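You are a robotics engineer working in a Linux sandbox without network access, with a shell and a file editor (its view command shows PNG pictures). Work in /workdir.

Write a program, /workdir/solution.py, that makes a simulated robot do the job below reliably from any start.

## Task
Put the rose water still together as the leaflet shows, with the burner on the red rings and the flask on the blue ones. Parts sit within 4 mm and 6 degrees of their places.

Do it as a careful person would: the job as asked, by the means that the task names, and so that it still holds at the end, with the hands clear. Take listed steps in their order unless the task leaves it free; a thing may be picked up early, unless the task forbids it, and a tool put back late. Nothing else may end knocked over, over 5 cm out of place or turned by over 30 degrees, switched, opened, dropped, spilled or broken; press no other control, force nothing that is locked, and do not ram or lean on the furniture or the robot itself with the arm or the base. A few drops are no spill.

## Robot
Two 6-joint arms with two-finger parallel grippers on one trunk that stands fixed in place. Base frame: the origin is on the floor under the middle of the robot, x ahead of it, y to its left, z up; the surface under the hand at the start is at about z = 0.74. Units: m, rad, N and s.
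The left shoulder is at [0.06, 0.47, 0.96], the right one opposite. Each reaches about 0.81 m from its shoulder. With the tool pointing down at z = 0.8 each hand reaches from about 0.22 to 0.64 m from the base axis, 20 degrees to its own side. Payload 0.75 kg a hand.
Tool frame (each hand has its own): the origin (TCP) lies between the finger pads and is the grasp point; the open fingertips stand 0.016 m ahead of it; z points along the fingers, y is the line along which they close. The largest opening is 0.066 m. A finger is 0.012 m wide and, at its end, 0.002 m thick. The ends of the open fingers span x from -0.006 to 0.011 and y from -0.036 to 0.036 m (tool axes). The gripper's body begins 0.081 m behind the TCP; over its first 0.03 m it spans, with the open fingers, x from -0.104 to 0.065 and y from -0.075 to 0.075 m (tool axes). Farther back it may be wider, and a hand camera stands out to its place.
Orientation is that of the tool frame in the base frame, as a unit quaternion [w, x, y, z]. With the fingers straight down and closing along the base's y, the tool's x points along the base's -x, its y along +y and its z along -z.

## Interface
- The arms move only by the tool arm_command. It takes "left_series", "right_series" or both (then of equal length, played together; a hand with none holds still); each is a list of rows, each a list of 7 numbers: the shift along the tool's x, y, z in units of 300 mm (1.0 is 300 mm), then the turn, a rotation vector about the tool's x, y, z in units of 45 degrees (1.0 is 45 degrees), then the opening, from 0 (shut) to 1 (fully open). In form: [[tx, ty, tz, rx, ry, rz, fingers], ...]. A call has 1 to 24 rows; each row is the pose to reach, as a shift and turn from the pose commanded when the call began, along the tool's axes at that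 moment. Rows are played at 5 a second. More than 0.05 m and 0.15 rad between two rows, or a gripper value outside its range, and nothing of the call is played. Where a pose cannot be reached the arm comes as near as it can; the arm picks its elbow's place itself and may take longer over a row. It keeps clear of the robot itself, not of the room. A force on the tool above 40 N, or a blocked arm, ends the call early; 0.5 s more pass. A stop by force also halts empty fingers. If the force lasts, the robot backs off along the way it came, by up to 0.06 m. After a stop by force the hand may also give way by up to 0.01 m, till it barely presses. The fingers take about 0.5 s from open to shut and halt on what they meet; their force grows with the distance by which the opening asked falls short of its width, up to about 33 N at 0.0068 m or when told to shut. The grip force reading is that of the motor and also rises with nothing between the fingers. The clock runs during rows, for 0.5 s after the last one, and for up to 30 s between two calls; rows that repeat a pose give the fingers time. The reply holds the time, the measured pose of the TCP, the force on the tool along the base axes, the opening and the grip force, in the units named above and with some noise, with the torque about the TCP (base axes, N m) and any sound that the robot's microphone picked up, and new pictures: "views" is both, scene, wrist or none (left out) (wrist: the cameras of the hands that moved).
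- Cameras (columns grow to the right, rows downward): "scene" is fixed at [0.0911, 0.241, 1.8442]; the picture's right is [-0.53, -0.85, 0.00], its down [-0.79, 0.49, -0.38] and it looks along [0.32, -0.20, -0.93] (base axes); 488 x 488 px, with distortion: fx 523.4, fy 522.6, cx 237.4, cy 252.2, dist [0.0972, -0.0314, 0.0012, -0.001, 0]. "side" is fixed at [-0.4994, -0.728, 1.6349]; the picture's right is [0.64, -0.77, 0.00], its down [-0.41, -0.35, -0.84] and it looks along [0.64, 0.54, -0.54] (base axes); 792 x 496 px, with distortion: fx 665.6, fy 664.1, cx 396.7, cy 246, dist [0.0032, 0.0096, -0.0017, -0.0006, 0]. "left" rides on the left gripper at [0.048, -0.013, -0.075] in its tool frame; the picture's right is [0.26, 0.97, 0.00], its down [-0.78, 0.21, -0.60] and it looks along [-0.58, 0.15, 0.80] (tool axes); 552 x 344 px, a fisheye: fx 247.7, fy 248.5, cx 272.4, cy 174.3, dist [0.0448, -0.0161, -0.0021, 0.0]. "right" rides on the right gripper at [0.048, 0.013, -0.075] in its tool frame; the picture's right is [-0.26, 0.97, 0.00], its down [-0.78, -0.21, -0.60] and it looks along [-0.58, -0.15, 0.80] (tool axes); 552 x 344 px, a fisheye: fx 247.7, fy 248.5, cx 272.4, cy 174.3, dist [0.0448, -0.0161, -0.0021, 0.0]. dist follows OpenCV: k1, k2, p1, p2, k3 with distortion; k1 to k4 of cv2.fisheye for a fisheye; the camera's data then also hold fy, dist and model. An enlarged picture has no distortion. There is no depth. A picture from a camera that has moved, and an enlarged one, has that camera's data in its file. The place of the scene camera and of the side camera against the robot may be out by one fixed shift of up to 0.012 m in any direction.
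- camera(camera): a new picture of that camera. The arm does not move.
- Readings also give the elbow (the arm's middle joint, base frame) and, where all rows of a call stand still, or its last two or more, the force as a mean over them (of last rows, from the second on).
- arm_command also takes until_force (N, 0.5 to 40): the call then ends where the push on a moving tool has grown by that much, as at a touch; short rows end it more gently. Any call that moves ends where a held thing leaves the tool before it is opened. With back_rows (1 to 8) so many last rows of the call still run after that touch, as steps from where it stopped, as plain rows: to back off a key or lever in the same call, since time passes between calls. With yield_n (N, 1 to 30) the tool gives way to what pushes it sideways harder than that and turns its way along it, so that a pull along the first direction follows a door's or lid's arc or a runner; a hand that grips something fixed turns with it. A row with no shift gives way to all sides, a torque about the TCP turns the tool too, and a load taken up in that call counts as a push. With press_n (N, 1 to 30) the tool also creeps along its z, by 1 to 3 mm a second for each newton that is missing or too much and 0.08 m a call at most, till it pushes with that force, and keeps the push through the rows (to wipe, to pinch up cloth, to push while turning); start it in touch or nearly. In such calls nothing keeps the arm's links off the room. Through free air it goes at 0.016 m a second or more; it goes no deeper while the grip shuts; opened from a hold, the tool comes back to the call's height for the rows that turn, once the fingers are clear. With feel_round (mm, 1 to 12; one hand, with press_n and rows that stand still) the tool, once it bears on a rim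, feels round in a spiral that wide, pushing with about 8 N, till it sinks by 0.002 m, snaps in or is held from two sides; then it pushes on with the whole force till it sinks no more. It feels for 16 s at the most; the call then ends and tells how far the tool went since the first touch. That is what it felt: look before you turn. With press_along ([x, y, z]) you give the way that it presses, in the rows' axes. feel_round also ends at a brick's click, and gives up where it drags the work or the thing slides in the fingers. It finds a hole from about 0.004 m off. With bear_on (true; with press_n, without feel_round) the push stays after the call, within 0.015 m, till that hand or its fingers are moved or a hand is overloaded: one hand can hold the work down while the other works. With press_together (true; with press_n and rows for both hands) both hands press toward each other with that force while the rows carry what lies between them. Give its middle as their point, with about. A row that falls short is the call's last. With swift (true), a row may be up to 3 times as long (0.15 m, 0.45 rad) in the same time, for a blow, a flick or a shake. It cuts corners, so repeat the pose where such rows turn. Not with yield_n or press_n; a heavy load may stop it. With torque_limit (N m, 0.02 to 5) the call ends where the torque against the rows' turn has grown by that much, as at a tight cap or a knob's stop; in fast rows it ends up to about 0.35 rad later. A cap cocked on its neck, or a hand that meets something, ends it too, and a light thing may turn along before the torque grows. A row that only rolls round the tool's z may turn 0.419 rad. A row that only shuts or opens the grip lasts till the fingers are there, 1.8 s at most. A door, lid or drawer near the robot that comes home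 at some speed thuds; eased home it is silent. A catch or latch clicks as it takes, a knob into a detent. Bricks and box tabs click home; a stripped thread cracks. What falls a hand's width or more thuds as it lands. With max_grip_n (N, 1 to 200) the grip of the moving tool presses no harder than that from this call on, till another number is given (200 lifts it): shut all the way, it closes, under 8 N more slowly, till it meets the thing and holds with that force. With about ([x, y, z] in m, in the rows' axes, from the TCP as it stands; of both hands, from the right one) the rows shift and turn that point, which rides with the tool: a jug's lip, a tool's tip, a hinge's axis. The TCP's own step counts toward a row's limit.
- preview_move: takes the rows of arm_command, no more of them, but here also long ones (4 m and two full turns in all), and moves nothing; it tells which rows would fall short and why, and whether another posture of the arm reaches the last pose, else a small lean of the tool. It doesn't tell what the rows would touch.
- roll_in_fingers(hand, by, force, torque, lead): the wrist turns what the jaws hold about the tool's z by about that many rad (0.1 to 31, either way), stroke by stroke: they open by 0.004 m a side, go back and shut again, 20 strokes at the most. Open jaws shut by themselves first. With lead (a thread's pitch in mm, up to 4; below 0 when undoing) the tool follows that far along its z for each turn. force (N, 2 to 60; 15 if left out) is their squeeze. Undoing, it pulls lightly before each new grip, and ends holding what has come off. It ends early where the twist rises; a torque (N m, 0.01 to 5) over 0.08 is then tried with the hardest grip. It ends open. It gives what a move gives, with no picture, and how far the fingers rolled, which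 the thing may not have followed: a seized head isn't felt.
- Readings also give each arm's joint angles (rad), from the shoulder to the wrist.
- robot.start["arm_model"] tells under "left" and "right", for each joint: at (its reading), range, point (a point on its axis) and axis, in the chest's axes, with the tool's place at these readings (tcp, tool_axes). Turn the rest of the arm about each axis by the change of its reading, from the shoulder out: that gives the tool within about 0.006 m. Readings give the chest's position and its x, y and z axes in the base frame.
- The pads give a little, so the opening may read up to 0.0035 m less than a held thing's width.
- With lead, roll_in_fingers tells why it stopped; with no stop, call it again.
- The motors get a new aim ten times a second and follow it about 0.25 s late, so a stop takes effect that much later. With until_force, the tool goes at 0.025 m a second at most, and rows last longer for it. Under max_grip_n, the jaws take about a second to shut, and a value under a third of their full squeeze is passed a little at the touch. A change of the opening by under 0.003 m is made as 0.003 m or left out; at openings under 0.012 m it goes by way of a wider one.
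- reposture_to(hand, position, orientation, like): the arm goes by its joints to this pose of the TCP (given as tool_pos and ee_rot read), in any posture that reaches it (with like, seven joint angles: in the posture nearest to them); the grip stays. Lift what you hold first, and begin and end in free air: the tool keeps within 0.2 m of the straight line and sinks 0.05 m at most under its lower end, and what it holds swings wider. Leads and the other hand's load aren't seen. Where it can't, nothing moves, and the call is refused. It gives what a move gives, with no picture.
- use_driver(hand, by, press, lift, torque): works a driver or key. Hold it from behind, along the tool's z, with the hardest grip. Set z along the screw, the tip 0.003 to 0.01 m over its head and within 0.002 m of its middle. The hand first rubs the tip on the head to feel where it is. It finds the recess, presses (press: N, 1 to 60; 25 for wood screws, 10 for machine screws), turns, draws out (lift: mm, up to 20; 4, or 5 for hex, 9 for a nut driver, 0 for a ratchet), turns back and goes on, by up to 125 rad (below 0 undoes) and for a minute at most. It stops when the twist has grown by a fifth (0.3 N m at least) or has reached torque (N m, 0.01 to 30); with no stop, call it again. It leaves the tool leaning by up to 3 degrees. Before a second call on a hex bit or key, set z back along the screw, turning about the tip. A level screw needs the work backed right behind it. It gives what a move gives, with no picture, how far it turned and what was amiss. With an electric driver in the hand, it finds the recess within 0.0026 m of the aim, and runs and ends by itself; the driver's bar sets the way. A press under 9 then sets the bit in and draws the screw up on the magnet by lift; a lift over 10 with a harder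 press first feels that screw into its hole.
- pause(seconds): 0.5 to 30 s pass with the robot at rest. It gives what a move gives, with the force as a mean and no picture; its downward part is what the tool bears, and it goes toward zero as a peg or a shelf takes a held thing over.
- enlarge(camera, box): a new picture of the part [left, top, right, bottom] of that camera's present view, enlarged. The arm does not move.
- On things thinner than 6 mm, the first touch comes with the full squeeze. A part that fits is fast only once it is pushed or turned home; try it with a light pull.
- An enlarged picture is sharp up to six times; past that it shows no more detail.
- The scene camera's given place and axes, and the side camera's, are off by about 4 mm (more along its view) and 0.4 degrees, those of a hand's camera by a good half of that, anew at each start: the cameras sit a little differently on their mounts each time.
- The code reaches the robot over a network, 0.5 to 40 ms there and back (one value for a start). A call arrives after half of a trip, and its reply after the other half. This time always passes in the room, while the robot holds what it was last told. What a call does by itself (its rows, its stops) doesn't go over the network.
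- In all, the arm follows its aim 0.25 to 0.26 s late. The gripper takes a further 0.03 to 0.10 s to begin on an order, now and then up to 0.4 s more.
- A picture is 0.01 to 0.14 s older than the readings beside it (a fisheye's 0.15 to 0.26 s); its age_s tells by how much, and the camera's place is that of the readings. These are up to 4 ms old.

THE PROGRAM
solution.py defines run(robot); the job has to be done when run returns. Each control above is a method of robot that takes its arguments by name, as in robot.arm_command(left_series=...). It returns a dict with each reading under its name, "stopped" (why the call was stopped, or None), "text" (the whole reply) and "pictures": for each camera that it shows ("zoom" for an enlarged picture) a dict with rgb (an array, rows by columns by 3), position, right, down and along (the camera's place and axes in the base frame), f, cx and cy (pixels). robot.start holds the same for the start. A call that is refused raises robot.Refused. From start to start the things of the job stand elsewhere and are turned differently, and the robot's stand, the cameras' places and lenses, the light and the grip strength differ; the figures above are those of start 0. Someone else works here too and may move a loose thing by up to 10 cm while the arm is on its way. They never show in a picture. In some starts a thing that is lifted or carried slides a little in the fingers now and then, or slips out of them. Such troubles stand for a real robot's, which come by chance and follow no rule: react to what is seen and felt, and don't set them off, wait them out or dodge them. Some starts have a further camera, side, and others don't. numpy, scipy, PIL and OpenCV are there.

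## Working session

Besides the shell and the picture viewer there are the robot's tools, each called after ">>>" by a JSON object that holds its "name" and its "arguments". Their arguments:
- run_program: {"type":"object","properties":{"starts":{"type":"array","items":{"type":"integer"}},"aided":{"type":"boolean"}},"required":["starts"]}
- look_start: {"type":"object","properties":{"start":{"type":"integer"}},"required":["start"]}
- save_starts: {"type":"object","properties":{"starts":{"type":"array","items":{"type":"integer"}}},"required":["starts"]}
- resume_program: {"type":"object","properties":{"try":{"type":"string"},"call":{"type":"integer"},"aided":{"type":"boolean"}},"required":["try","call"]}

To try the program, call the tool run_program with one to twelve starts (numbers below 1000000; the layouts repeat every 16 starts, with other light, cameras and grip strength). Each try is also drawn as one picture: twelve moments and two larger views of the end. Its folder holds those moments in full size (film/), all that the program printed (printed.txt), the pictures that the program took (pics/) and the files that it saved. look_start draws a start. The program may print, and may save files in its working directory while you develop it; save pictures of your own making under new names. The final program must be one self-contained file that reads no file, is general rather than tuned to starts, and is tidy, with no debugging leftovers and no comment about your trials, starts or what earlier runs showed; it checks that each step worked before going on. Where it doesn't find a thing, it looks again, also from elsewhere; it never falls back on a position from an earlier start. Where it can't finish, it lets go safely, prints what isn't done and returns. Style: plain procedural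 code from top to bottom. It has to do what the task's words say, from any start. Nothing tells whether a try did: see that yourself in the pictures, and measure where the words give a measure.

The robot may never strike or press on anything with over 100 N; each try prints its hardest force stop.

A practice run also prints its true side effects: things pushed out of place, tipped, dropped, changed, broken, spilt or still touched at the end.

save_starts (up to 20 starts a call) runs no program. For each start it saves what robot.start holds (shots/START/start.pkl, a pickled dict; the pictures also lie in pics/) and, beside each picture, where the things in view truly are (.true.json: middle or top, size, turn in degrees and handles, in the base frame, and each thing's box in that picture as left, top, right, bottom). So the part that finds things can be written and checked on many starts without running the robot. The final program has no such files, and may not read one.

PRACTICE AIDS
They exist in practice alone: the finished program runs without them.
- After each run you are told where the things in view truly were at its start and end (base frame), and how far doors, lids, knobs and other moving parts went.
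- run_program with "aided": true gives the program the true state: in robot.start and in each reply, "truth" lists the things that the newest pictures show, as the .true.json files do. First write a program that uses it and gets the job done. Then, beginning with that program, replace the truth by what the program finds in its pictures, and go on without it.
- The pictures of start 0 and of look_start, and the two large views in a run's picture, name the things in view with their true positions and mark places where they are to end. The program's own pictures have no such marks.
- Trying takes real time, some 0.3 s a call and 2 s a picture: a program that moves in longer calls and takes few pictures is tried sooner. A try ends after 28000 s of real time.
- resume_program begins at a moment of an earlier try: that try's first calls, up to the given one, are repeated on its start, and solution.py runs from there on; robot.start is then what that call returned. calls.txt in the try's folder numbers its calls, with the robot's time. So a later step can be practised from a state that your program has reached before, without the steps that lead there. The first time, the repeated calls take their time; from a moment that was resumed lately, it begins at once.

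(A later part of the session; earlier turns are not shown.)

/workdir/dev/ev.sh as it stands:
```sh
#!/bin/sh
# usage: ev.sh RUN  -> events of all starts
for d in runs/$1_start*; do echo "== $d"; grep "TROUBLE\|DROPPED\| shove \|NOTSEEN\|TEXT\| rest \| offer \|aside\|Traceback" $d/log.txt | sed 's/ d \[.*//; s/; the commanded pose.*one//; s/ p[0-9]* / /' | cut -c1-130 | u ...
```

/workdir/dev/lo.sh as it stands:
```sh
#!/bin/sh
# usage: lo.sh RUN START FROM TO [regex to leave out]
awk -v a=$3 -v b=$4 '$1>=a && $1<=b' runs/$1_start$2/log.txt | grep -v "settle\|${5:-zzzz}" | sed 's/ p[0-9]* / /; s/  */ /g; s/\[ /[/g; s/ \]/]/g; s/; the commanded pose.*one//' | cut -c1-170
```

```bash
cd /workdir && cat dev/hooks.py dev/drops.py dev/sn.py; tail -c 6000 runs/026_start1/log.txt | grep -v settle | cut -c1-170
```

```text
# ---- dev hooks
import pickle,time,sys,traceback,os
np.set_printoptions(precision=1,suppress=True,linewidth=200)
NM={'still base':'base','spirit burner':'burner','wick holder':'wick','stove ring':'stove','copper boiler':'boiler','brass column':'column','petal basket':'basket','onion dome':'dome','blue flask':'flask','small funnel':'funnel','tripod':'tripod','cooling bucket':'bucket','cooling coil':'coil','swan neck pipe':'pipe','thermometer':'thermometer','still leaflet':'leaflet'}
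LIMIT=1100
DEV={'n':0,'pic':0,'truth':{},'t':0,'depth':0,'t0':time.time()}
def log(*a):
    with open('log.txt','a') as f: print('%d p%d'%(DEV['n'],DEV['pic']),*a,file=f)
def keep(kind,world,**kw):
    with open('snap.pkl','ab') as f: pickle.dump({'kind':kind,'n':DEV['n'],'pic':DEV['pic'],'world':{k:v for k,v in world.items() if k!='lenses'},'truth':DEV['truth'],**kw},f)
class Spy:
    def __init__(s,r): s.r=r; s.start=r.start; s.Refused=r.Refused; s.see(r.start)
    def see(s,r):
        for t in r.get('truth') or []: DEV['truth'][NM.get(t['name'],t['name'])]=t
        for p in r.get('pictures',{}).values(): p['pic']=DEV['pic']
    def __getattr__(s,k):
        def f(**kw):
            if DEV['n']>LIMIT: raise RuntimeError('call limit')
            r=getattr(s.r,k)(**kw); DEV['n']+=1; DEV['pic']+=bool(r.get('pictures')); s.see(r)
            if 'left_force' in r: DEV['last']=r
            ex=[l for l in r['text'].split('\n') if not l.startswith(('left_','right_','time','chest','left joints','right joints','stops so','picture'))]
            if ex and k not in('enlarge','camera'): log('TEXT',ex)
            return r
        return f
def wrapf(name,after=None,before=None):
    g=globals(); f=g[name]
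    def w(*a,**k):
        b=before(*a,**k) if before else None
        try: r=f(*a,**k)
        except Trouble as e:
            if not getattr(e,'told',0): e.told=1; log('TROUBLE in',name,e)
            raise
        if after: after(r,b,*a,**k)
        return r
    g[name]=w
def _err(world,name):
    t=DEV['truth'].get(name)
    if not t or 'centre' not in t or name not in world['pose']: return ''
    c=apply(where(world,name),SHAPES[name]['hull']); return 'err %s tilt %.0f/%.0f'%(((c.min(0)+c.max(0))/2-t['centre'])*1e3,angle_between(where(world,name)[:3,2],UP)/DEG,t.get('tilt',-1))
def _cb(world,views,name,spreads,beside=(),pivot=None,guesses=()):
    if views and 'top' not in views[0]['eye']: keep('confirm',world,views=[{k:x for k,x in v.items() if k not in('rgb','tone','maps')} for v in views],name=name,spreads=spreads,beside=beside,pivot=pivot,guesses=guesses)
    return world['pose'][name]@pose(SHAPES[name]['middle']),[where(world,h) for h in HANDS]
def _ca(r,b,world,views,name,spreads,beside=(),pivot=None,guesses=()):
    d=difference(world['pose'][name]@pose(SHAPES[name]['middle']),b[0])
    log('  see' if r else '  NOTSEEN',name,' '.join('%s%.2f/%d'%(v['eye'][0],*match_of(world,[v],[name])) for v in views),'d',d[:3]*1e3,d[3:]/DEG,'hands %.1f %.1f'%tuple(norm(where(world,h)[:3,3]-t[:3,3])*1e3 for h,t in zip(HANDS,b[1])),
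        ('off %s %.1f'%((where(world,name)[:3,3]-seat_of(world,name)[:3,3])*1e3,angle_between(where(world,name)[:3,2],UP)/DEG) if len(views)>1 and name in STEPS and all(k in world['pose'] for k in (STEPS[name][0],'coil','base')) else ''),_err(world,name))
wrapf('confirm',_ca,_cb)
wrapf('look_around',lambda r,b,robot,world,h:log('  around',h,difference(where(world,h),b)*1e3),lambda robot,world,h:where(world,h))
wrapf('settle',lambda r,b,robot,world,h,goal,point,tol,**k:log('  settle',DEV['n']-b[0],b[1],'->',(apply(where(world,h),point)-apply(goal,point))*1e3),lambda robot,world,h,goal,point,tol,**k:(DEV['n'],(apply(where(world,h),point)-apply(goal,point))*1e3))
wrapf('glide',lambda r,b,robot,world,h,goal,*a:log('   glide',(where(world,h)[:3,3]-goal[:3,3])*1e3,'F',DEV['last'][h+'_force']))
wrapf('grasp',lambda r,b,robot,world,h,name,grip:log('  width %.1f of %.0f'%(world[h]['width']*1e3,grip['width']*1e3),DEV['last'][h+'_grip_force']),lambda robot,world,h,name,grip:log('GRASP',name,h,'tilt %.0f'%(angle_between(-grip['tool'][:3,2],UP)/DEG*np.sign(-grip['tool'][2,0])),'w',grip['width'],'q',reach(world,h,where(world,name)@grip['tool'])))
wrapf('advance',lambda r,b,robot,world,name:log('DONE' if seated(world,name) else 'MOVED',name,_err(world,name),'lost',world['lost'] or '','real %d cpu %d'%(time.time()-DEV['t0'],time.process_time())),lambda robot,world,name:keep('advance',world,name=name))
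wrapf('plan_move',lambda r,b,world,name,aside:log(' PLAN',name,'aside'*aside,r[1],'w%.0f lean %.0f'%(r[2].get('width',0)*1e3,angle_between(-(where(world,name)@r[2]['tool'])[:3,2],UP)/DEG),'' if r[0]=='seat' else r[0]+' ','at',(middle(world,name)*1e3).round(),'tilt %.0f'%(angle_between(where(world,name)[:3,2],UP)/DEG)),lambda world,name,aside:keep('plan',world,name=name,aside=aside))
wrapf('drag_base',lambda r,b,robot,world,h,*a:log(' dragged',(where(world,h)[:3,3])*1e3),lambda robot,world,h,grip,*a:log('DRAG',h,grip['width'],difference(a[0][-1]@grip['tool'],a[0][0]@grip['tool'])*1e3))
wrapf('detect',lambda r,b,world,view,name:log('  detect',view['eye'],name,'%.2f'%r[0],apply(r[1],SHAPES[name]['middle'])*1e3,'tilt %.0f'%(angle_between(r[1][:3,2],UP)/DEG)))
wrapf('survey',lambda r,b,robot,world:(log('SURVEYED lost',world['lost'],'seated',[k for k in STEPS if seated(world,k)],'cpu %d'%time.process_time()),keep('survey',world)),lambda robot,world:log('SURVEY lost',world['lost'] if world['surveys'] else 'all'))
wrapf('route',None,lambda world,h,goal,opening:keep('route',world,h=h,goal=goal,opening=opening))
for _k in('approach','lift','set_down','insert','free_hand','inspect','park','withdraw','open_hand'): wrapf(_k,None,lambda robot,world,*a,_k=_k:log(' '+_k,*[x for x in a if isinstance(x,str)]))
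for _k in('play','check_hold','lose'): wrapf(_k)
def _fa(r,b,robot,world,h,way,pace):
    load=held_by(world,h)
    with open('follow.pkl','ab') as f: pickle.dump(dict(n=DEV['n'],h=h,goal=way[-1],aim=world[h]['aim'],q=world[h]['q'],q0=b,sense=DEV['sense'][-1],load=load,pace=pace,at=load and apply(world['pose'][load],SHAPES[load]['middle']),F=DEV['last'][h+'_force']),f)
wrapf('lead',lambda r,b,world,h,q,sense:DEV.update(sense=sense))
wrapf('follow',_fa,lambda robot,world,h,way,pace:world[h]['q'])
wrapf('play',lambda r,b,robot,world,h,aims:'base' in world['lost'] and not world[h]['opening'] and log('   pull',where(world,h)[:3,3]*1e3,'lead',(world[h]['aim']-world[h]['q'])*1e3,'F',DEV['last'][h+'_force'],'w %.1f'%(world[h]['width']*1e3)))
_run=run
def run(robot):
    try: _run(Spy(robot))
    except Exception: log(traceback.format_exc()); print(traceback.format_exc()[-600:])
    print('calls',DEV['n'],'real %d cpu %d'%(time.time()-DEV['t0'],time.process_time()))

# ---- dev: let go of some parts early in their carry, to practise the recovery
RNG=np.random.default_rng(); DROPS=list(RNG.choice(list(STEPS),4,replace=False))
LIMIT=1400
_play=play
class Opener:
    def __init__(s,r,v): s.r,s.v=r,v
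    def arm_command(s,**kw):
        for rows in kw.values():
            for row in rows[-2:]: row[6]=s.v
        return s.r.arm_command(**kw)
def play(robot,world,hand,aims):
    name=held_by(world,hand)
    if name in DROPS and len(aims)>12 and norm(aims[-1]-aims[0])>.25:
        DROPS.remove(name); k=min(RNG.integers(5,11),len(aims)-7)
        try: _play(Opener(robot,min(1,(world[hand]['width']+.012)/WIDEST)),world,hand,aims[:k])
        finally: log('DROPPED',name,k,(middle(world,name)*1e3).round())
        world[hand]['opening']=min(WIDEST,world[hand]['width']+.006); _play(robot,world,hand,np.tile(aims[k-1],(2,1)))
        world[hand]['opening']=0; _play(robot,world,hand,np.tile(aims[k-1],(2,1)))
        raise Trouble('dropped '+name)
    _play(robot,world,hand,aims)
from vz import *
import json
def snaps(d):
    out=[]
    with open(d+'/snap.pkl','rb') as f:
        while True:
            try: out.append(pickle.load(f)); out[-1]['dir']=d
            except EOFError: return out
@functools.cache
def picfiles(d): return sorted([f for f in glob.glob(d+'/pics/*.png') if not os.path.basename(f).startswith('000_')],key=lambda f:int(os.path.basename(f).split('_')[0]))
def views_of(s):
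    return [view_of({**v,'rgb':cv2.imread(picfiles(s['dir'])[v['pic']-1])[:,:,::-1]},v['eye'].split()[0]) for v in s['views']]
def wcopy(s): return {**s['world'],**snapshot(s['world'])}
def show(s,size=400,force=True):
    w=wcopy(s); V=views_of(s)
    if not confirm(w,V,s['name'],s['spreads'],s['beside'],s['pivot'],s.get('guesses',())) and force:
        loosen(w,s['name'],s['spreads'][0],s['pivot']); fit(w,V,[s['name'],*s['beside']])
    ims=[]
    for v in V:
        im=draw(w,v,[s['name'],*s['beside']],crop=False,size=size); cv2.putText(im,'%s %d %s %.2f'%(s['dir'][5:],s['n'],s['name'],match_of(w,[v],[s['name']])[0]),(3,14),0,.45,(0,255,255)); ims.append(im)
    return ims
if __name__=='__main__':
    ims=[]
    for a in sys.argv[3:]:
        r,st,ns=a.split(':'); S=snaps('runs/%03d_start%s'%(int(r),st))
        for n in ns.split(','): ims+=show([s for s in S if s['kind']=='confirm' and s['n']<=int(n)][-1],int(sys.argv[2]))
    mont(ims,int(sys.argv[1]),out='v/a.png')
0.4 off [ 0.3 -7.1 21.8] 2.4 err [ -4.4 -12.8   2.7] tilt 2/2
555 p254   see dome l0.72/92 r0.70/75 d [-0.1  0.4 -0.1] [ 0.1 -0.   0. ] hands 0.3 0.4 off [-0.6  0.   0. ] 0.2 err [ -3.9 -13.1   0.6] tilt 0/0
556 p255   see coil l0.61/91 d [-0.4 -0.4  0.2] [-1.   0.1 -0. ] hands 0.1 0.0  err [ -2.4 -12.5   0.3] tilt 2/0
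557 p255    glide [ 0.5 -0.8 -1.5] F [9.4, 12.5, 0.0]
559 p257   see pipe r0.81/59 l0.71/157 d [ 0.6  0.  -0.7] [ 0.2  0.2 -0. ] hands 0.1 0.2 off [ 0.4 -2.4 14.5] 0.6 err [ -4.4 -12.9   2.2] tilt 1/0
560 p257    glide [-0.  -0.3 -1.1] F [13.6, 17.6, 3.7]
561 p257    glide [0.4 0.3 3. ] F [8.9, 11.4, 3.4]
562 p257    glide [0.2 0.  1.2] F [13.1, 16.9, 2.8]
564 p259   see pipe r0.81/59 l0.74/138 d [ 0.5 -0.1 -0.5] [ 0.3  0.3 -0.2] hands 0.1 0.2 off [ 0.6 -0.6  0.3] 0.3 err [ -4.2 -13.5   2.9] tilt 0/0
564 p259  open_hand right
567 p259    glide [ 0.3 -0.9 -0.2] F [12.4, 17.0, 2.1]
569 p261   see pipe r0.71/122 l0.74/147 d [-0.   0.6  0.2] [0.  0.  0.1] hands 0.1 0.4 off [0.5 0.1 0.4] 0.3 err [ -4.2 -12.8   3. ] tilt 0/0
569 p261 DONE pipe err [ -4.2 -12.8   3. ] tilt 0/0 lost  real 1310 cpu 184
569 p261  PLAN thermometer  right w30 lean 52  at [ 384. -402.  763.] tilt 0
569 p261  approach right thermometer
573 p262   around right [-0.2 -0.  -0.  -0.6 -2.3  0.5]
574 p263   see thermometer r0.83/52 d [-0.9  0.4 -0.1] [0.5 0.2 0. ] hands 0.0 0.1  err [ -5.4 -11.3  -0.8] tilt 1/0
574 p263 GRASP thermometer right tilt 52 w 0.03 q [ 0.7  0.6  2.  -0.8  1.2  2.6]
575 p263    glide [ 1.4  1.  -1.4] F [1.6, 3.1, 4.3]
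576 p264   see thermometer r0.83/51 d [ 0.2 -0.3 -0.2] [-0.2  0.1  0. ] hands 0.0 0.1  err [ -5.2 -11.4  -0.9] tilt 1/0
577 p264    glide [ 0.4  0.5 -1.7] F [-0.8, 1.6, 4.4]
578 p264    glide [-0.4 -0.2 -1. ] F [-2.4, -2.9, -5.3]
580 p264   width 28.5 of 30 32.9
580 p264  lift right thermometer
581 p264    glide [ 0.   0.6 -2.2] F [7.5, 6.1, -7.2]
582 p265   see thermometer r0.73/48 d [-0.5 -0.3  0.2] [ 0.2 -0.5 -0.3] hands 0.0 0.0  err [ -5.9 -12.3  -0.7] tilt 0/0
582 p265  insert right thermometer
583 p265 DROPPED thermometer 8 [ 390. -291.  821.]
585 p265 TROUBLE in follow dropped thermometer
585 p265  free_hand left
586 p265  free_hand right
587 p265 SURVEY lost {'thermometer'}
587 p265  park left
589 p265  park right
605 p277   see pipe s0.71/188 d [ 0.1 -0.2 -0.1] [-0.2  0.2  0.1] hands 0.0 0.0  err [ -4.9 -12.    2.6] tilt 1/0
605 p277   see coil s0.52/339 d [ 0.4  0.1 -0.1] [ 0.2 -0.2  0.9] hands 0.0 0.0  err [ -3.4 -11.6   0.5] tilt 1/0
605 p277   detect scene top eye thermometer 0.86 [ 434.9 -349.2  764. ] tilt 3
607 p278   around left [-0.9 -0.4 -0.9  2.  -4.2  1.8]
609 p279   around right [ 0.3  0.4  0.4 -1.1  3.4 -3.1]
609 p279 SURVEYED lost set() seated ['burner', 'wick', 'stove', 'boiler', 'column', 'basket', 'dome', 'flask', 'funnel', 'tripod', 'bucket', 'coil', 'pipe'] cpu 192
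609 p279  PLAN thermometer  right w30 lean 50  at [ 435. -349.  764.] tilt 3
609 p279  approach right thermometer
613 p280   around right [-0.3 -0.1 -0.2  0.7 -0.7  1.4]
614 p281   see thermometer r0.68/45 d [  2.6  -4.8 -14.9] [-3.2  1.6  0.1] hands 0.0 0.8  err [ -6.3 -11.  -14.7] tilt 2/180
614 p281 GRASP thermometer right tilt 52 w 0.03 q [ 0.7  0.6  2.1 -1.3  0.9  2.5]
615 p281    glide [ 0.7  1.6 -0.9] F [-5.0, -4.7, 4.9]
616 p282   see thermometer r0.68/41 d [ 0.9 -0.4 -0.5] [-0.7 -1.2  0. ] hands 0.0 0.1  err [ -5.5 -11.3 -15.3] tilt 1/180
617 p282    glide [3.1 2.  1.1] F [-5.5, -6.0, 8.1]
618 p282    glide [2.2 1.9 1.2] F [2.7, 2.7, 6.0]
619 p282    glide [1.9 1.5 1. ] F [2.9, 2.4, 4.3]
620 p282    glide [ 0.7 -0.   1.1] F [0.9, -0.5, 5.6]
622 p282   width 28.5 of 30 32.9
622 p282  lift right thermometer
623 p282    glide [-0.3  0.3 -2.2] F [6.3, 6.0, -9.0]
624 p283   see thermometer r0.63/48 d [-0.   0.3  0.7] [-0.6 -1.   0.8] hands 0.0 0.0  err [ -5.5 -12.5 -16.4] tilt 1/180
624 p283  insert right thermometer
628 p285   see thermometer r0.57/49 l0.54/50 d [5.8 0.1 5.3] [-0.   2.6 -0. ] hands 0.6 0.9 off [ 1.  -0.1 20.4] 3.0 err [ -4.8 -14.4 -15. ] tilt 3/177
630 p287   see pipe l0.74/145 r0.70/116 d [-0.1  0.   0.6] [0.3 0.  0.1] hands 0.6 0.3 off [ 0.5 -1.   0.3] 0.3 err [ -4.7 -13.5   2.9] tilt 0/0
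631 p287    glide [-0.6  0.1 -0.1] F [13.3, 20.7, 4.3]
633 p289   see thermometer r0.58/49 l0.57/45 d [ 0.1 -0.  -0.1] [ 0.1  0.4 -0.2] hands 1.6 0.8 off [-0.5  0.1 22.1] 0.4 err [ -4.5 -13.8 -15.6] tilt 0/179
634 p289    glide [ 0.2 -0.4 -0.8] F [14.3, 19.9, 4.0]
635 p289    glide [-0.4 -0.4 -2.1] F [7.1, 12.2, 0.4]
636 p289    glide [-0.4  0.4  0.9] F [11.5, 18.6, 3.3]
638 p291   see thermometer r0.66/39 l0.63/36 d [0.  0.1 0. ] [-0.1  0.2  0.1] hands 0.4 0.4 off [-0.3  0.5  0.5] 0.7 err [ -4.3 -15.  -15.8] tilt 1/180
638 p291  open_hand right
641 p291    glide [-0.7  0.2  0.5] F [10.8, 17.7, 2.8]
643 p293   see thermometer r0.70/44 l0.66/41 d [-0.  -0.2  0. ] [-0.9 -0.7  0. ] hands 0.4 0.2 off [0.1 0.1 0.6] 0.7 err [ -5.4 -15.1 -15.8] tilt 1/180
643 p293 DONE thermometer err [ -5.4 -15.1 -15.8] tilt 1/180 lost  real 1431 cpu 197
643 p293  inspect
646 p294   around right [ 0.9  0.7  1.  -1.1  4.7 -2.8]
648 p296   see funnel r0.78/19 l0.82/11 d [-0.5  0.1 -0.5] [-0.2  0.1 -0. ] hands 1.1 0.4 off [0.5 2.2 0.7] 1.1 err [ -3.6 -12.6   0.7] tilt 1/0
650 p298   see pipe r0.85/138 l0.78/131 d [-0.1 -0.1 -0.4] [-0.2  0.1  0. ] hands 0.5 0.4 off [ 0.5 -0.  -0.1] 0.3 err [ -4.3 -12.8   2.9] tilt 0/0
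652 p300   see thermometer r0.71/41 l0.67/41 d [-0.1 -0.   0. ] [-0.2  0.  -0. ] hands 0.4 0.1 off [0.5 0.7 0.5] 1.0 err [ -4.7 -13.5 -15.1] tilt 1/180
652 p300  free_hand left
653 p300  free_hand right
654 p300  park left
656 p300  park right
```

```bash
cd /workdir && python dev/sn.py 4 400 26:1:614,633,652,574,576 && dev/ev.sh 026 14 | sed -n '1,200p' | cut -c1-110 | awk '/start5|start9|start13|start2$/{p=1} /start1$|start11|start15|start4|start6|start8/{p=0} p'
```

```text
== runs/026_start13
84 DROPPED burner 7 [378. 192. 801.]
86 TROUBLE in follow dropped burner
153 TROUBLE in grasp the fingers did not shut on the wick
180   NOTSEEN wick s0.02/63
295 TEXT ['heard: thud']
295 DROPPED column 10 [491.  47. 911.]
297 TROUBLE in follow dropped column
323  PLAN column  left w56 lean 26 rest  at [426. 171. 781.] tilt 167
326  PLAN column  left w56 lean 28 rest  at [426. 171. 781.] tilt 168
336   NOTSEEN column l0.50/238
336 TROUBLE in check_hold the column is not seen in the fingers
343   NOTSEEN column l0.50/239
349   NOTSEEN column l0.26/241
349 TROUBLE in lose the column is not seen where it should be
== runs/026_start2
65 DROPPED wick 6 [449. 421. 810.]
67 TROUBLE in follow dropped wick
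230 DROPPED basket 9 [433. 151. 873.]
232 TROUBLE in follow dropped basket
256   NOTSEEN basket l0.09/38 r0.28/38
258   NOTSEEN basket r0.28/38 l0.07/38
414 DROPPED tripod 6 [ 501. -294.  892.]
416 TROUBLE in follow dropped tripod
499  PLAN coil  right w8 lean 0 rest  at [ 516. -247.  782.] tilt 90
503  PLAN coil  right w8 lean 0 rest  at [ 516. -247.  783.] tilt 90
505  PLAN coil  right w8 lean 4 rest  at [ 516. -247.  782.] tilt 90
523 TEXT ["right hand out of reach, approached as far as the arm can: row 1 (row 1: the arm can't take that po
523 TROUBLE in play the right hand fell short
593 TEXT ['heard: thud']
== runs/026_start5
32 DROPPED burner 10 [305. 223. 811.]
34 TROUBLE in follow dropped burner
167 DROPPED boiler 7 [570. 274. 852.]
169 TROUBLE in follow dropped boiler
232 DROPPED column 8 [460. 162. 929.]
234 TROUBLE in follow dropped column
581 DROPPED thermometer 6 [ 353. -247.  797.]
583 TROUBLE in follow dropped thermometer
609   NOTSEEN thermometer r0.15/51
609 TROUBLE in lose the thermometer is not seen where it should be
635   NOTSEEN thermometer r0.15/51
635 TROUBLE in lose the thermometer is not seen where it should be
661   NOTSEEN thermometer r0.18/51
661 TROUBLE in lose the thermometer is not seen where it should be
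== runs/026_start9
35 DROPPED burner 10 [322. 259. 793.]
37 TROUBLE in follow dropped burner
175 DROPPED boiler 10 [485. 153. 891.]
177 TROUBLE in follow dropped boiler
199   NOTSEEN dome s0.24/133
205   NOTSEEN boiler l0.13/195 r0.30/182
207   NOTSEEN boiler r0.31/182 l0.13/195
209   NOTSEEN boiler l0.14/195 r0.30/182
235 TROUBLE in plan_move there is no way to take the boiler
262   NOTSEEN boiler l0.13/193 r0.17/181
264   NOTSEEN boiler r0.18/181 l0.14/193
266   NOTSEEN boiler l0.13/193 r0.17/181
296   NOTSEEN boiler l0.20/125
296 TROUBLE in lose the boiler is not seen where it should be
```

View /workdir/v/a.png

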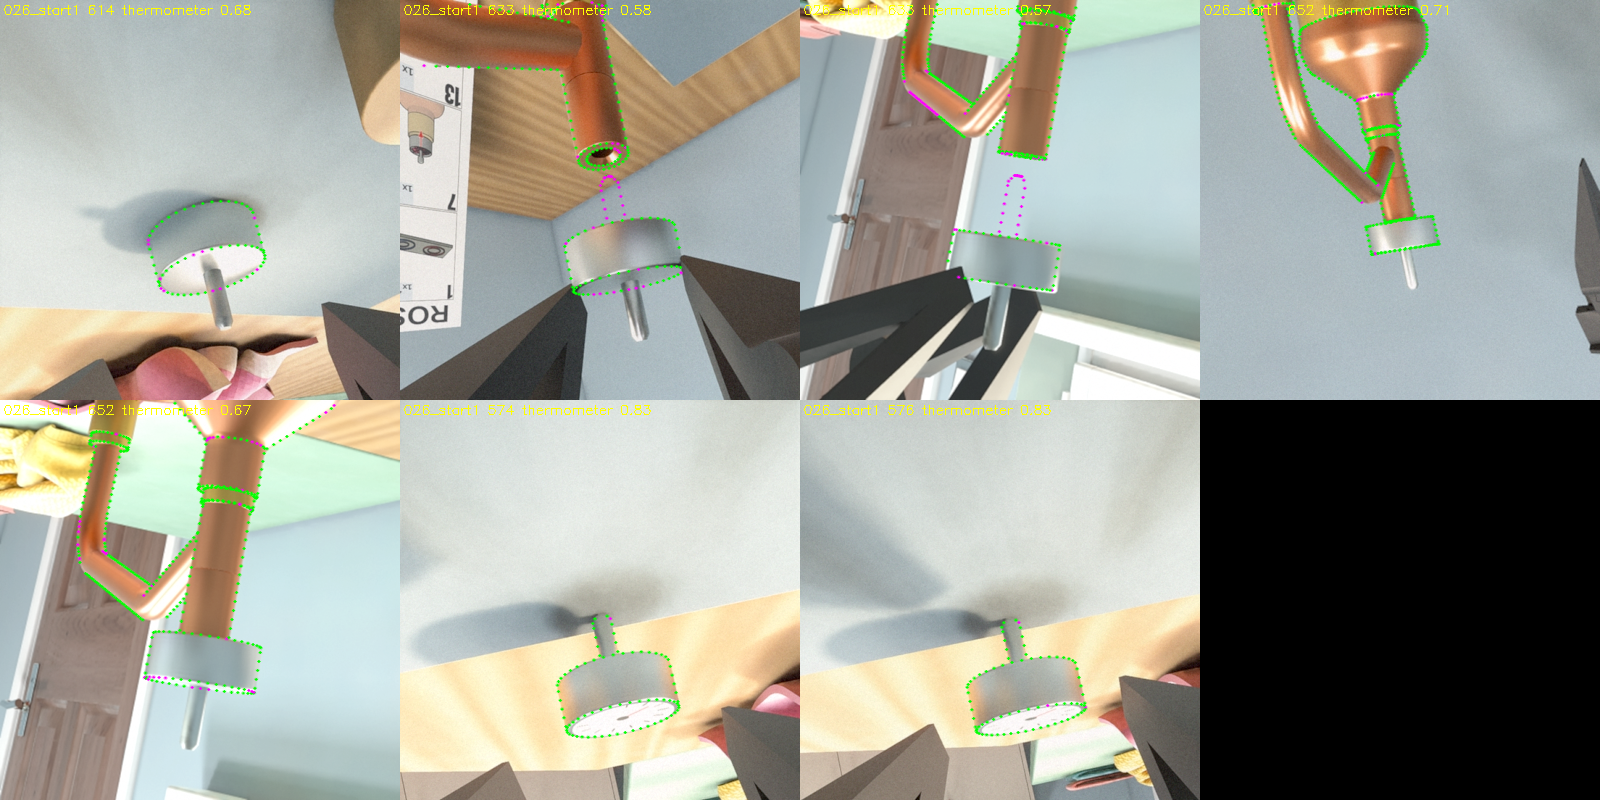

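```bash
cd /workdir && dev/lo.sh 026 5 583 665 glide | head -50; python dev/sn.py 4 400 26:5:609,661 26:9:199,296 26:13:180,326,336,349
```

```text
583 TROUBLE in follow dropped thermometer
583 free_hand left
584 free_hand right
585 SURVEY lost {'thermometer'}
585 park left
587 park right
601 see pipe s0.68/193 d [0.5 -0.3 -0.3] [0. -1.2 -0.] hands 0.0 0.0 err [3.8 -2.6 1.1] tilt 1/0
601 see coil s0.52/322 d [0. -0.2 -0.] [-0.1 0.6 0.7] hands 0.0 0.0 err [5.4 -1.8 -1.2] tilt 1/0
601 detect scene top eye thermometer 0.78 [310.5 -295.4 763.9] tilt 10
603 around left [-1.7 -0.9 -1.2 3.2 -3.4 0.1]
605 around right [0. 1.1 -0.2 0.2 -0.9 1.9]
605 SURVEYED lost set() seated ['burner', 'wick', 'stove', 'boiler', 'column', 'basket', 'dome', 'flask', 'funnel', 'tripod', 'bucket', 'coil', 'pipe'] cpu 155
605 PLAN thermometer right w30 lean 45 at [311. -295. 764.] tilt 10
605 approach right thermometer
608 around right [-0.2 -0.3 0.4 -4.2 -1.5 -0.7]
609 NOTSEEN thermometer r0.15/51 d [0. 0. 0.] [0. 0. 0.] hands 0.0 0.0 err [4.2 -3.9 5.1] tilt 10/50
609 TROUBLE in lose the thermometer is not seen where it should be
609 free_hand left
610 free_hand right
611 SURVEY lost {'thermometer'}
611 park left
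613 park right
627 see pipe s0.69/193 d [0.4 -0.1 -0.2] [0.3 -0.8 -0.] hands 0.0 0.0 err [4. -2.7 1.6] tilt 1/0
627 see coil s0.50/319 d [0.4 -0.4 -0.1] [-0.3 0.5 0.8] hands 0.0 0.0 err [4.9 -1.8 -1.] tilt 1/0
627 detect scene top eye thermometer 0.78 [310.3 -295.7 763.9] tilt 9
629 around left [-1.4 -0.9 -1. 2.5 -2.4 0.2]
631 around right [0.2 0.7 -0.6 1. -2.4 -0.]
631 SURVEYED lost set() seated ['burner', 'wick', 'stove', 'boiler', 'column', 'basket', 'dome', 'flask', 'funnel', 'tripod', 'bucket', 'coil', 'pipe'] cpu 162
631 PLAN thermometer right w30 lean 44 at [310. -296. 764.] tilt 9
631 approach right thermometer
634 around right [0. -0.1 0.5 -3. -2.5 0.4]
635 NOTSEEN thermometer r0.15/51 d [0. 0. 0.] [0. 0. 0.] hands 0.0 0.0 err [4.1 -4.1 5.] tilt 9/50
635 TROUBLE in lose the thermometer is not seen where it should be
635 free_hand left
636 free_hand right
637 SURVEY lost {'thermometer'}
637 park left
639 park right
653 see pipe s0.69/193 d [0.3 -0.2 -0.2] [0.2 -0.7 -0.] hands 0.0 0.0 err [4. -2.5 1.7] tilt 1/0
653 see coil s0.50/319 d [0.2 -0.4 -0.1] [-0.2 0.5 0.7] hands 0.0 0.0 err [5. -1.6 -0.9] tilt 1/0
653 detect scene top eye thermometer 0.78 [310.2 -295.9 763.9] tilt 9
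655 around left [-1.5 -0.8 -1.1 1.3 -0.9 0.4]
657 around right [0.3 0.5 -0.2 1.2 -0.3 0.9]
657 SURVEYED lost set() seated ['burner', 'wick', 'stove', 'boiler', 'column', 'basket', 'dome', 'flask', 'funnel', 'tripod', 'bucket', 'coil', 'pipe'] cpu 169
657 PLAN thermometer right w30 lean 44 at [310. -296. 764.] tilt 9
657 approach right thermometer
660 around right [-0.1 -0.2 -0.2 -1.7 -1.6 0.2]
661 NOTSEEN thermometer r0.18/51 d [0. 0. 0.] [0. 0. 0.] hands 0.0 0.0 err [4.1 -4.1 5.] tilt 9/50
661 TROUBLE in lose the thermometer is not seen where it should be
661 free_hand left
```

View /workdir/v/a.png

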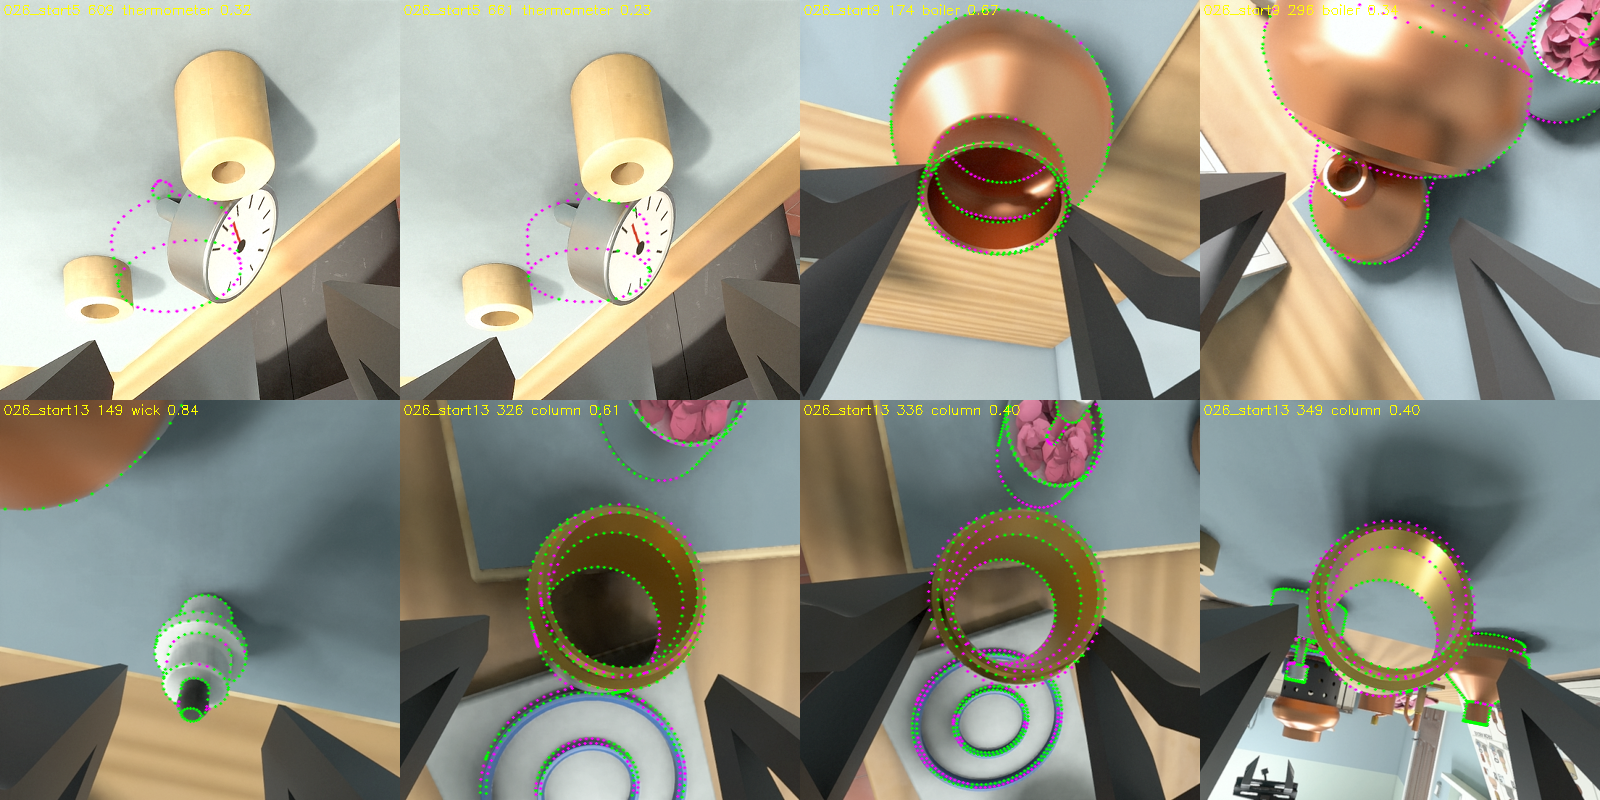

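```bash
cd /workdir && dev/lo.sh 026 13 145 215 "glide\|around\|park" | head -40; echo ......; dev/lo.sh 026 13 295 480 "glide\|around\|park" | head -70
```

```text
147 see wick l0.82/62 d [1.3 0.2 -2.] [1.9 -0.8 0.] hands 0.1 0.0 err [-10.3 -7.7 0.7] tilt 0/0
147 GRASP wick left tilt 22 w 0.014 q [-0.3 0.9 1.1 0.1 0.7 -0.3]
149 see wick l0.84/63 d [0. 0.1 0.2] [-0. 0.2 -0.] hands 0.1 0.0 err [-10.1 -7.6 0.6] tilt 0/0
153 TROUBLE in grasp the fingers did not shut on the wick
153 free_hand left
154 open_hand left
157 withdraw left
158 free_hand right
159 SURVEY lost set()
180 see stove s0.80/264 d [1.4 -0.4 -2.1] [-3.6 -5.6 -0.6] hands 0.0 0.0 err [-11.2 -6.3 -3.9] tilt 11/12
180 see tripod s0.87/511 d [-0. -0.1 0.1] [-0.1 0.1 -0.1] hands 0.0 0.0 err [-10.3 -9.4 2.8] tilt 1/0
180 see boiler s0.63/319 d [-0.2 -0.2 -0.2] [0.6 0.5 -0.] hands 0.0 0.0 err [-11.2 -8.4 -0.6] tilt 1/0
180 see bucket s0.79/277 d [-0. 0.1 -0.] [0.2 0.1 -0.] hands 0.0 0.0 err [-9.7 -6.4 -0.] tilt 1/0
180 see dome s0.75/113 d [0. 0.1 -0.] [0. 0.2 -0.] hands 0.0 0.0 err [-11.2 -7.1 1.2] tilt 1/0
180 see pipe s0.65/160 d [-0.1 -0. 0.1] [0.2 0.1 0.4] hands 0.0 0.0 err [-8.3 -12.4 -1.7] tilt 2/0
180 see coil s0.53/469 d [-0.2 0.1 0.] [-0.5 -0.1 0.3] hands 0.0 0.0 err [-10.3 -7.2 1.5] tilt 2/0
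180 see column s0.60/237 d [0.5 -0.1 -0.1] [-1.2 -2.4 0.] hands 0.1 0.0 err [-10.7 -7.2 1.7] tilt 1/0
180 see basket s0.67/175 d [0.2 -0.1 -0.] [0.1 -1. 0.] hands 0.0 0.0 err [-9.5 -6.6 -0.4] tilt 2/0
180 see flask s0.75/108 d [-0.1 -0.1 0.] [-0. 0.7 -0.] hands 0.0 0.0 err [-11.3 -7.3 1.] tilt 1/0
180 see funnel s0.69/112 d [-1.3 -2.8 0.5] [-18.6 8. -0.] hands 0.0 0.0 err [-10.4 -7.8 3.2] tilt 9/0
180 see thermometer s0.86/50 d [-0.1 0.1 0.] [0.3 -0.2 0.] hands 0.0 0.0 err [-11.5 -9.6 1.2] tilt 3/0
180 NOTSEEN wick s0.02/63 d [0. 0. 0.] [0. 0. 0.] hands 0.0 0.0 err [-70.2 -20.9 14.3] tilt 0/69
180 see burner s0.65/112 d [-0.3 -0.3 -0.] [-1. -0.1 0.] hands 0.0 0.0 err [-9.5 -6.4 0.2] tilt 3/0
180 detect scene top eye wick 0.91 [707.1 304.9 751.3] tilt 66
184 SURVEYED lost set() seated ['burner'] cpu 65
184 PLAN wick left w14 lean 36 at [707. 306. 751.] tilt 61
184 approach left wick
189 see wick l0.83/63 d [0.1 0.2 -0.1] [2. -0.9 0.3] hands 0.0 0.0 err [-10.7 -6.4 -1.4] tilt 68/69
189 PLAN wick left w14 lean 27 at [708. 306. 750.] tilt 68
189 approach left wick
193 see wick l0.83/62 d [-0.4 0. 0.] [-0. 0.1 0.2] hands 0.0 0.0 err [-10.9 -6.4 -1.4] tilt 68/69
193 GRASP wick left tilt -60 w 0.014 q [-0.3 1.1 0.8 0.1 0.7 -1.7]
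195 see wick l0.82/60 d [-0. 0.1 0.] [0. 0. 0.] hands 0.0 0.0 err [-10.9 -6.3 -1.2] tilt 68/69
198 width 18.7 of 14 22.2
198 lift left wick
200 see wick l0.75/55 d [-0.5 0.2 -0.1] [0.3 -0.3 0.5] hands 0.0 0.0 err [-10.4 -6. -0.] tilt 69/69
200 insert left wick
205 see wick l0.74/55 r0.74/43 d [0.1 -0.1 -0.1] [-0.1 -0. -0.1] hands 1.2 6.0 off [2.3 -0.1 27.6] 0.2 err [-10.8 -5.4 0.6] tilt 0/0
207 see burner r0.72/75 l0.62/66 d [0. 0. 0.] [0.1 0. -0.] hands 0.4 1.0 off [0.3 -0.8 0.4] 0.9 err [-10.6 -6.1 0.3] tilt 1/0
210 see wick l0.76/55 r0.75/43 d [0.1 -0.1 -0.1] [0.1 0. 0.2] hands 0.1 0.4 off [0.1 0.1 19.1] 0.2 err [-10.7 -5.3 1.1] tilt 0/1
......
295 TEXT ['heard: thud']
295 DROPPED column 10 [491. 47. 911.]
297 TROUBLE in follow dropped column
297 free_hand left
298 free_hand right
299 SURVEY lost {'column'}
319 see tripod s0.88/511 d [0.1 -0.1 0.1] [-0.1 0.1 -0.] hands 0.0 0.0 err [-10.2 -9.7 3.1] tilt 1/0
319 see boiler s0.76/301 d [0.4 0.1 -0.1] [0. 0.4 0.] hands 0.0 0.0 err [-9.9 -5. 1.7] tilt 1/0
319 see bucket s0.79/277 d [-0. 0. 0.] [0.2 0. -0.] hands 0.0 0.0 err [-9.8 -6.7 0.4] tilt 1/0
319 see dome s0.75/113 d [-0.4 -0.1 -0.1] [0.1 0.1 -0.] hands 0.0 0.0 err [-11.6 -7.6 0.1] tilt 1/0
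319 see pipe s0.65/161 d [-0.1 0. 0.] [0.2 0. 0.4] hands 0.0 0.0 err [-8.3 -12.7 -1.4] tilt 2/0
319 see coil s0.53/470 d [-0.1 0.1 0.] [-0.4 -0.1 0.] hands 0.0 0.0 err [-10.4 -7.6 1.8] tilt 1/0
319 see basket s0.66/174 d [0.3 0.1 -0.] [-0.5 -0.3 0.] hands 0.0 0.0 err [-10.5 -7.5 1.5] tilt 1/0
319 see flask s0.74/108 d [0.2 -0.2 0.] [-0.3 0.5 -0.] hands 0.0 0.0 err [-11.3 -7.6 1.5] tilt 1/0
319 see funnel s0.70/111 d [-1.2 -3.1 0.5] [-19. 8.2 -0.] hands 0.0 0.0 err [-10.4 -8.3 3.4] tilt 9/0
319 see thermometer s0.87/50 d [0. -0.1 0.] [0.1 -0.2 0.] hands 0.0 0.0 err [-11.5 -10. 1.5] tilt 3/0
319 detect scene top eye column 0.68 [426.4 172. 781.9] tilt 167
323 SURVEYED lost set() seated ['burner', 'wick', 'stove', 'boiler'] cpu 94
323 PLAN column left w56 lean 26 rest at [426. 171. 781.] tilt 167
323 approach left column
326 see column l0.61/237 d [-0. 0.2 0.7] [0.4 -0.1 0.] hands 0.3 0.0 err [-10.4 -8.5 0.4] tilt 168/170
326 PLAN column left w56 lean 28 rest at [426. 171. 781.] tilt 168
326 approach left column
329 see column l0.57/235 d [-0.1 -0. -0.1] [0.1 -0.1 0.] hands 0.2 0.0 err [-10.4 -8.5 0.] tilt 168/170
329 GRASP column left tilt 142 w 0.056 q [-0.9 0.8 1.4 0.5 1.1 0.8]
331 see column l0.58/230 d [-0.2 0. -0.1] [-0.2 -0.4 0.1] hands 0.6 0.0 err [-10.6 -8.5 0.1] tilt 168/170
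334 width 55.3 of 56 21.9
334 lift left column
336 NOTSEEN column l0.50/238 d [0. 0. 0.] [0. 0. 0.] hands 0.0 0.0 err [-11.8 -8.7 0.4] tilt 168/170
336 TROUBLE in check_hold the column is not seen in the fingers
336 free_hand left
337 lift left column
339 see column l0.46/239 d [0.3 -0.1 -0.3] [0.2 0.5 0.2] hands 2.0 0.0 err [-11.3 -8.6 -0.7] tilt 169/170
339 set_down left column
343 NOTSEEN column l0.50/239 d [0. 0. 0.] [0. 0. 0.] hands 0.0 0.0 err [-10.2 -5.4 0.9] tilt 91/92
345 open_hand left
349 NOTSEEN column l0.26/241 d [0. 0. 0.] [0. 0. 0.] hands 0.0 0.0 err [-5.4 -5.9 1.7] tilt 90/90
349 TROUBLE in lose the column is not seen where it should be
349 free_hand left
350 withdraw left
351 free_hand right
352 SURVEY lost {'column'}
372 see tripod s0.88/511 d [0.1 -0. 0.] [-0.1 0.1 -0.] hands 0.0 0.0 err [-10.2 -9.6 3.2] tilt 1/0
372 see boiler s0.76/301 d [0.3 -0.1 -0.] [0.1 0.2 -0.] hands 0.0 0.0 err [-9.8 -4.8 1.9] tilt 1/0
372 see bucket s0.79/277 d [-0. 0.1 -0.] [0.1 0. -0.] hands 0.0 0.0 err [-9.8 -6.6 0.7] tilt 1/0
372 see dome s0.74/113 d [-0.1 -0.1 -0.] [0.1 0.1 -0.] hands 0.0 0.0 err [-11.6 -7.5 0.4] tilt 1/0
372 see pipe s0.65/161 d [-0.1 0.1 0.] [0.2 0.1 0.3] hands 0.0 0.0 err [-8.4 -12.6 -1.3] tilt 2/0
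372 see coil s0.54/469 d [-0.2 0.1 -0.] [-0.5 -0.1 0.1] hands 0.0 0.0 err [-10.4 -7.5 2.] tilt 1/0
372 see basket s0.68/177 d [0.2 0.2 0.] [-0.4 -1.3 0.] hands 0.0 0.0 err [-9.7 -7.5 1.5] tilt 2/0
372 see flask s0.75/108 d [0.1 -0.1 0.] [-0.2 0.5 -0.] hands 0.0 0.0 err [-11.3 -7.5 1.5] tilt 1/0
372 see funnel s0.70/111 d [-1.3 -3.1 0.5] [-19.4 8.2 -0.] hands 0.0 0.0 err [-10.4 -8.2 3.5] tilt 9/0
372 see thermometer s0.87/50 d [-0. -0. 0.] [0.1 -0.2 0.] hands 0.0 0.0 err [-11.4 -9.9 1.7] tilt 3/0
372 detect scene top eye column 0.84 [508.9 349.6 778.3] tilt 91
376 SURVEYED lost set() seated ['burner', 'wick', 'stove', 'boiler'] cpu 116
376 PLAN column left w56 lean 30 at [510. 349. 779.] tilt 90
376 approach left column
379 see column l0.79/157 d [-0. 0. -1.3] [-0.4 -0. -0.1] hands 0.1 0.0 err [-10.5 -7.6 -0.2] tilt 90/90
379 GRASP column left tilt 60 w 0.056 q [-0.5 0.8 1.3 0.5 1.3 0.9]
381 see column l0.67/155 d [-0. 0. -0.6] [-0.2 -0. -0.1] hands 0.1 0.0 err [-10.5 -7.6 -0.5] tilt 90/90
384 width 54.5 of 56 21.8
384 lift left column
386 see column l0.73/99 d [0.3 -0.6 -0.2] [-0.4 -0.7 0.6] hands 0.3 0.0 err [-10.8 -7.9 -0.1] tilt 89/90
386 insert left column
390 see column l0.52/99 r0.64/113 d [0. -0.1 1.1] [0.1 1.5 -0.3] hands 1.8 3.0 off [-0.2 2.4 21.1] 2.1 err [-10.1 -6. 2.6] tilt 2/2
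392 see boiler r0.65/165 l0.75/118 d [-0.5 0.2 0.2] [0.1 -0.3 0.] hands 0.4 0.6 off [0.3 -0.3 0.9] 0.4 err [-11.3 -6.1 2.1] tilt 0/0
395 see column l0.50/99 r0.64/115 d [0.1 0. 0.1] [-0. 0.1 0.] hands 0.1 0.2 off [-1.1 1.8 11.8] 0.6 err [-10.9 -6.1 2.5] tilt 1/1
401 see column l0.67/75 r0.72/91 d [0. 0. -0.7] [0.3 -0.8 -0.5] hands 0.6 1.0 off [-0.1 -0.4 0.7] 0.5 err [-10.8 -6.4 1.8] tilt 0/0
401 open_hand left
406 see column l0.75/131 r0.73/124 d [-0.3 -0.1 0.1] [0.2 0.3 -0.] hands 0.4 0.2 off [-0.4 -0.2 0.7] 0.3 err [-11.1 -6.5 2.9] tilt 0/0
406 DONE column err [-11.1 -6.5 2.9] tilt 0/0 lost real 886 cpu 122
```

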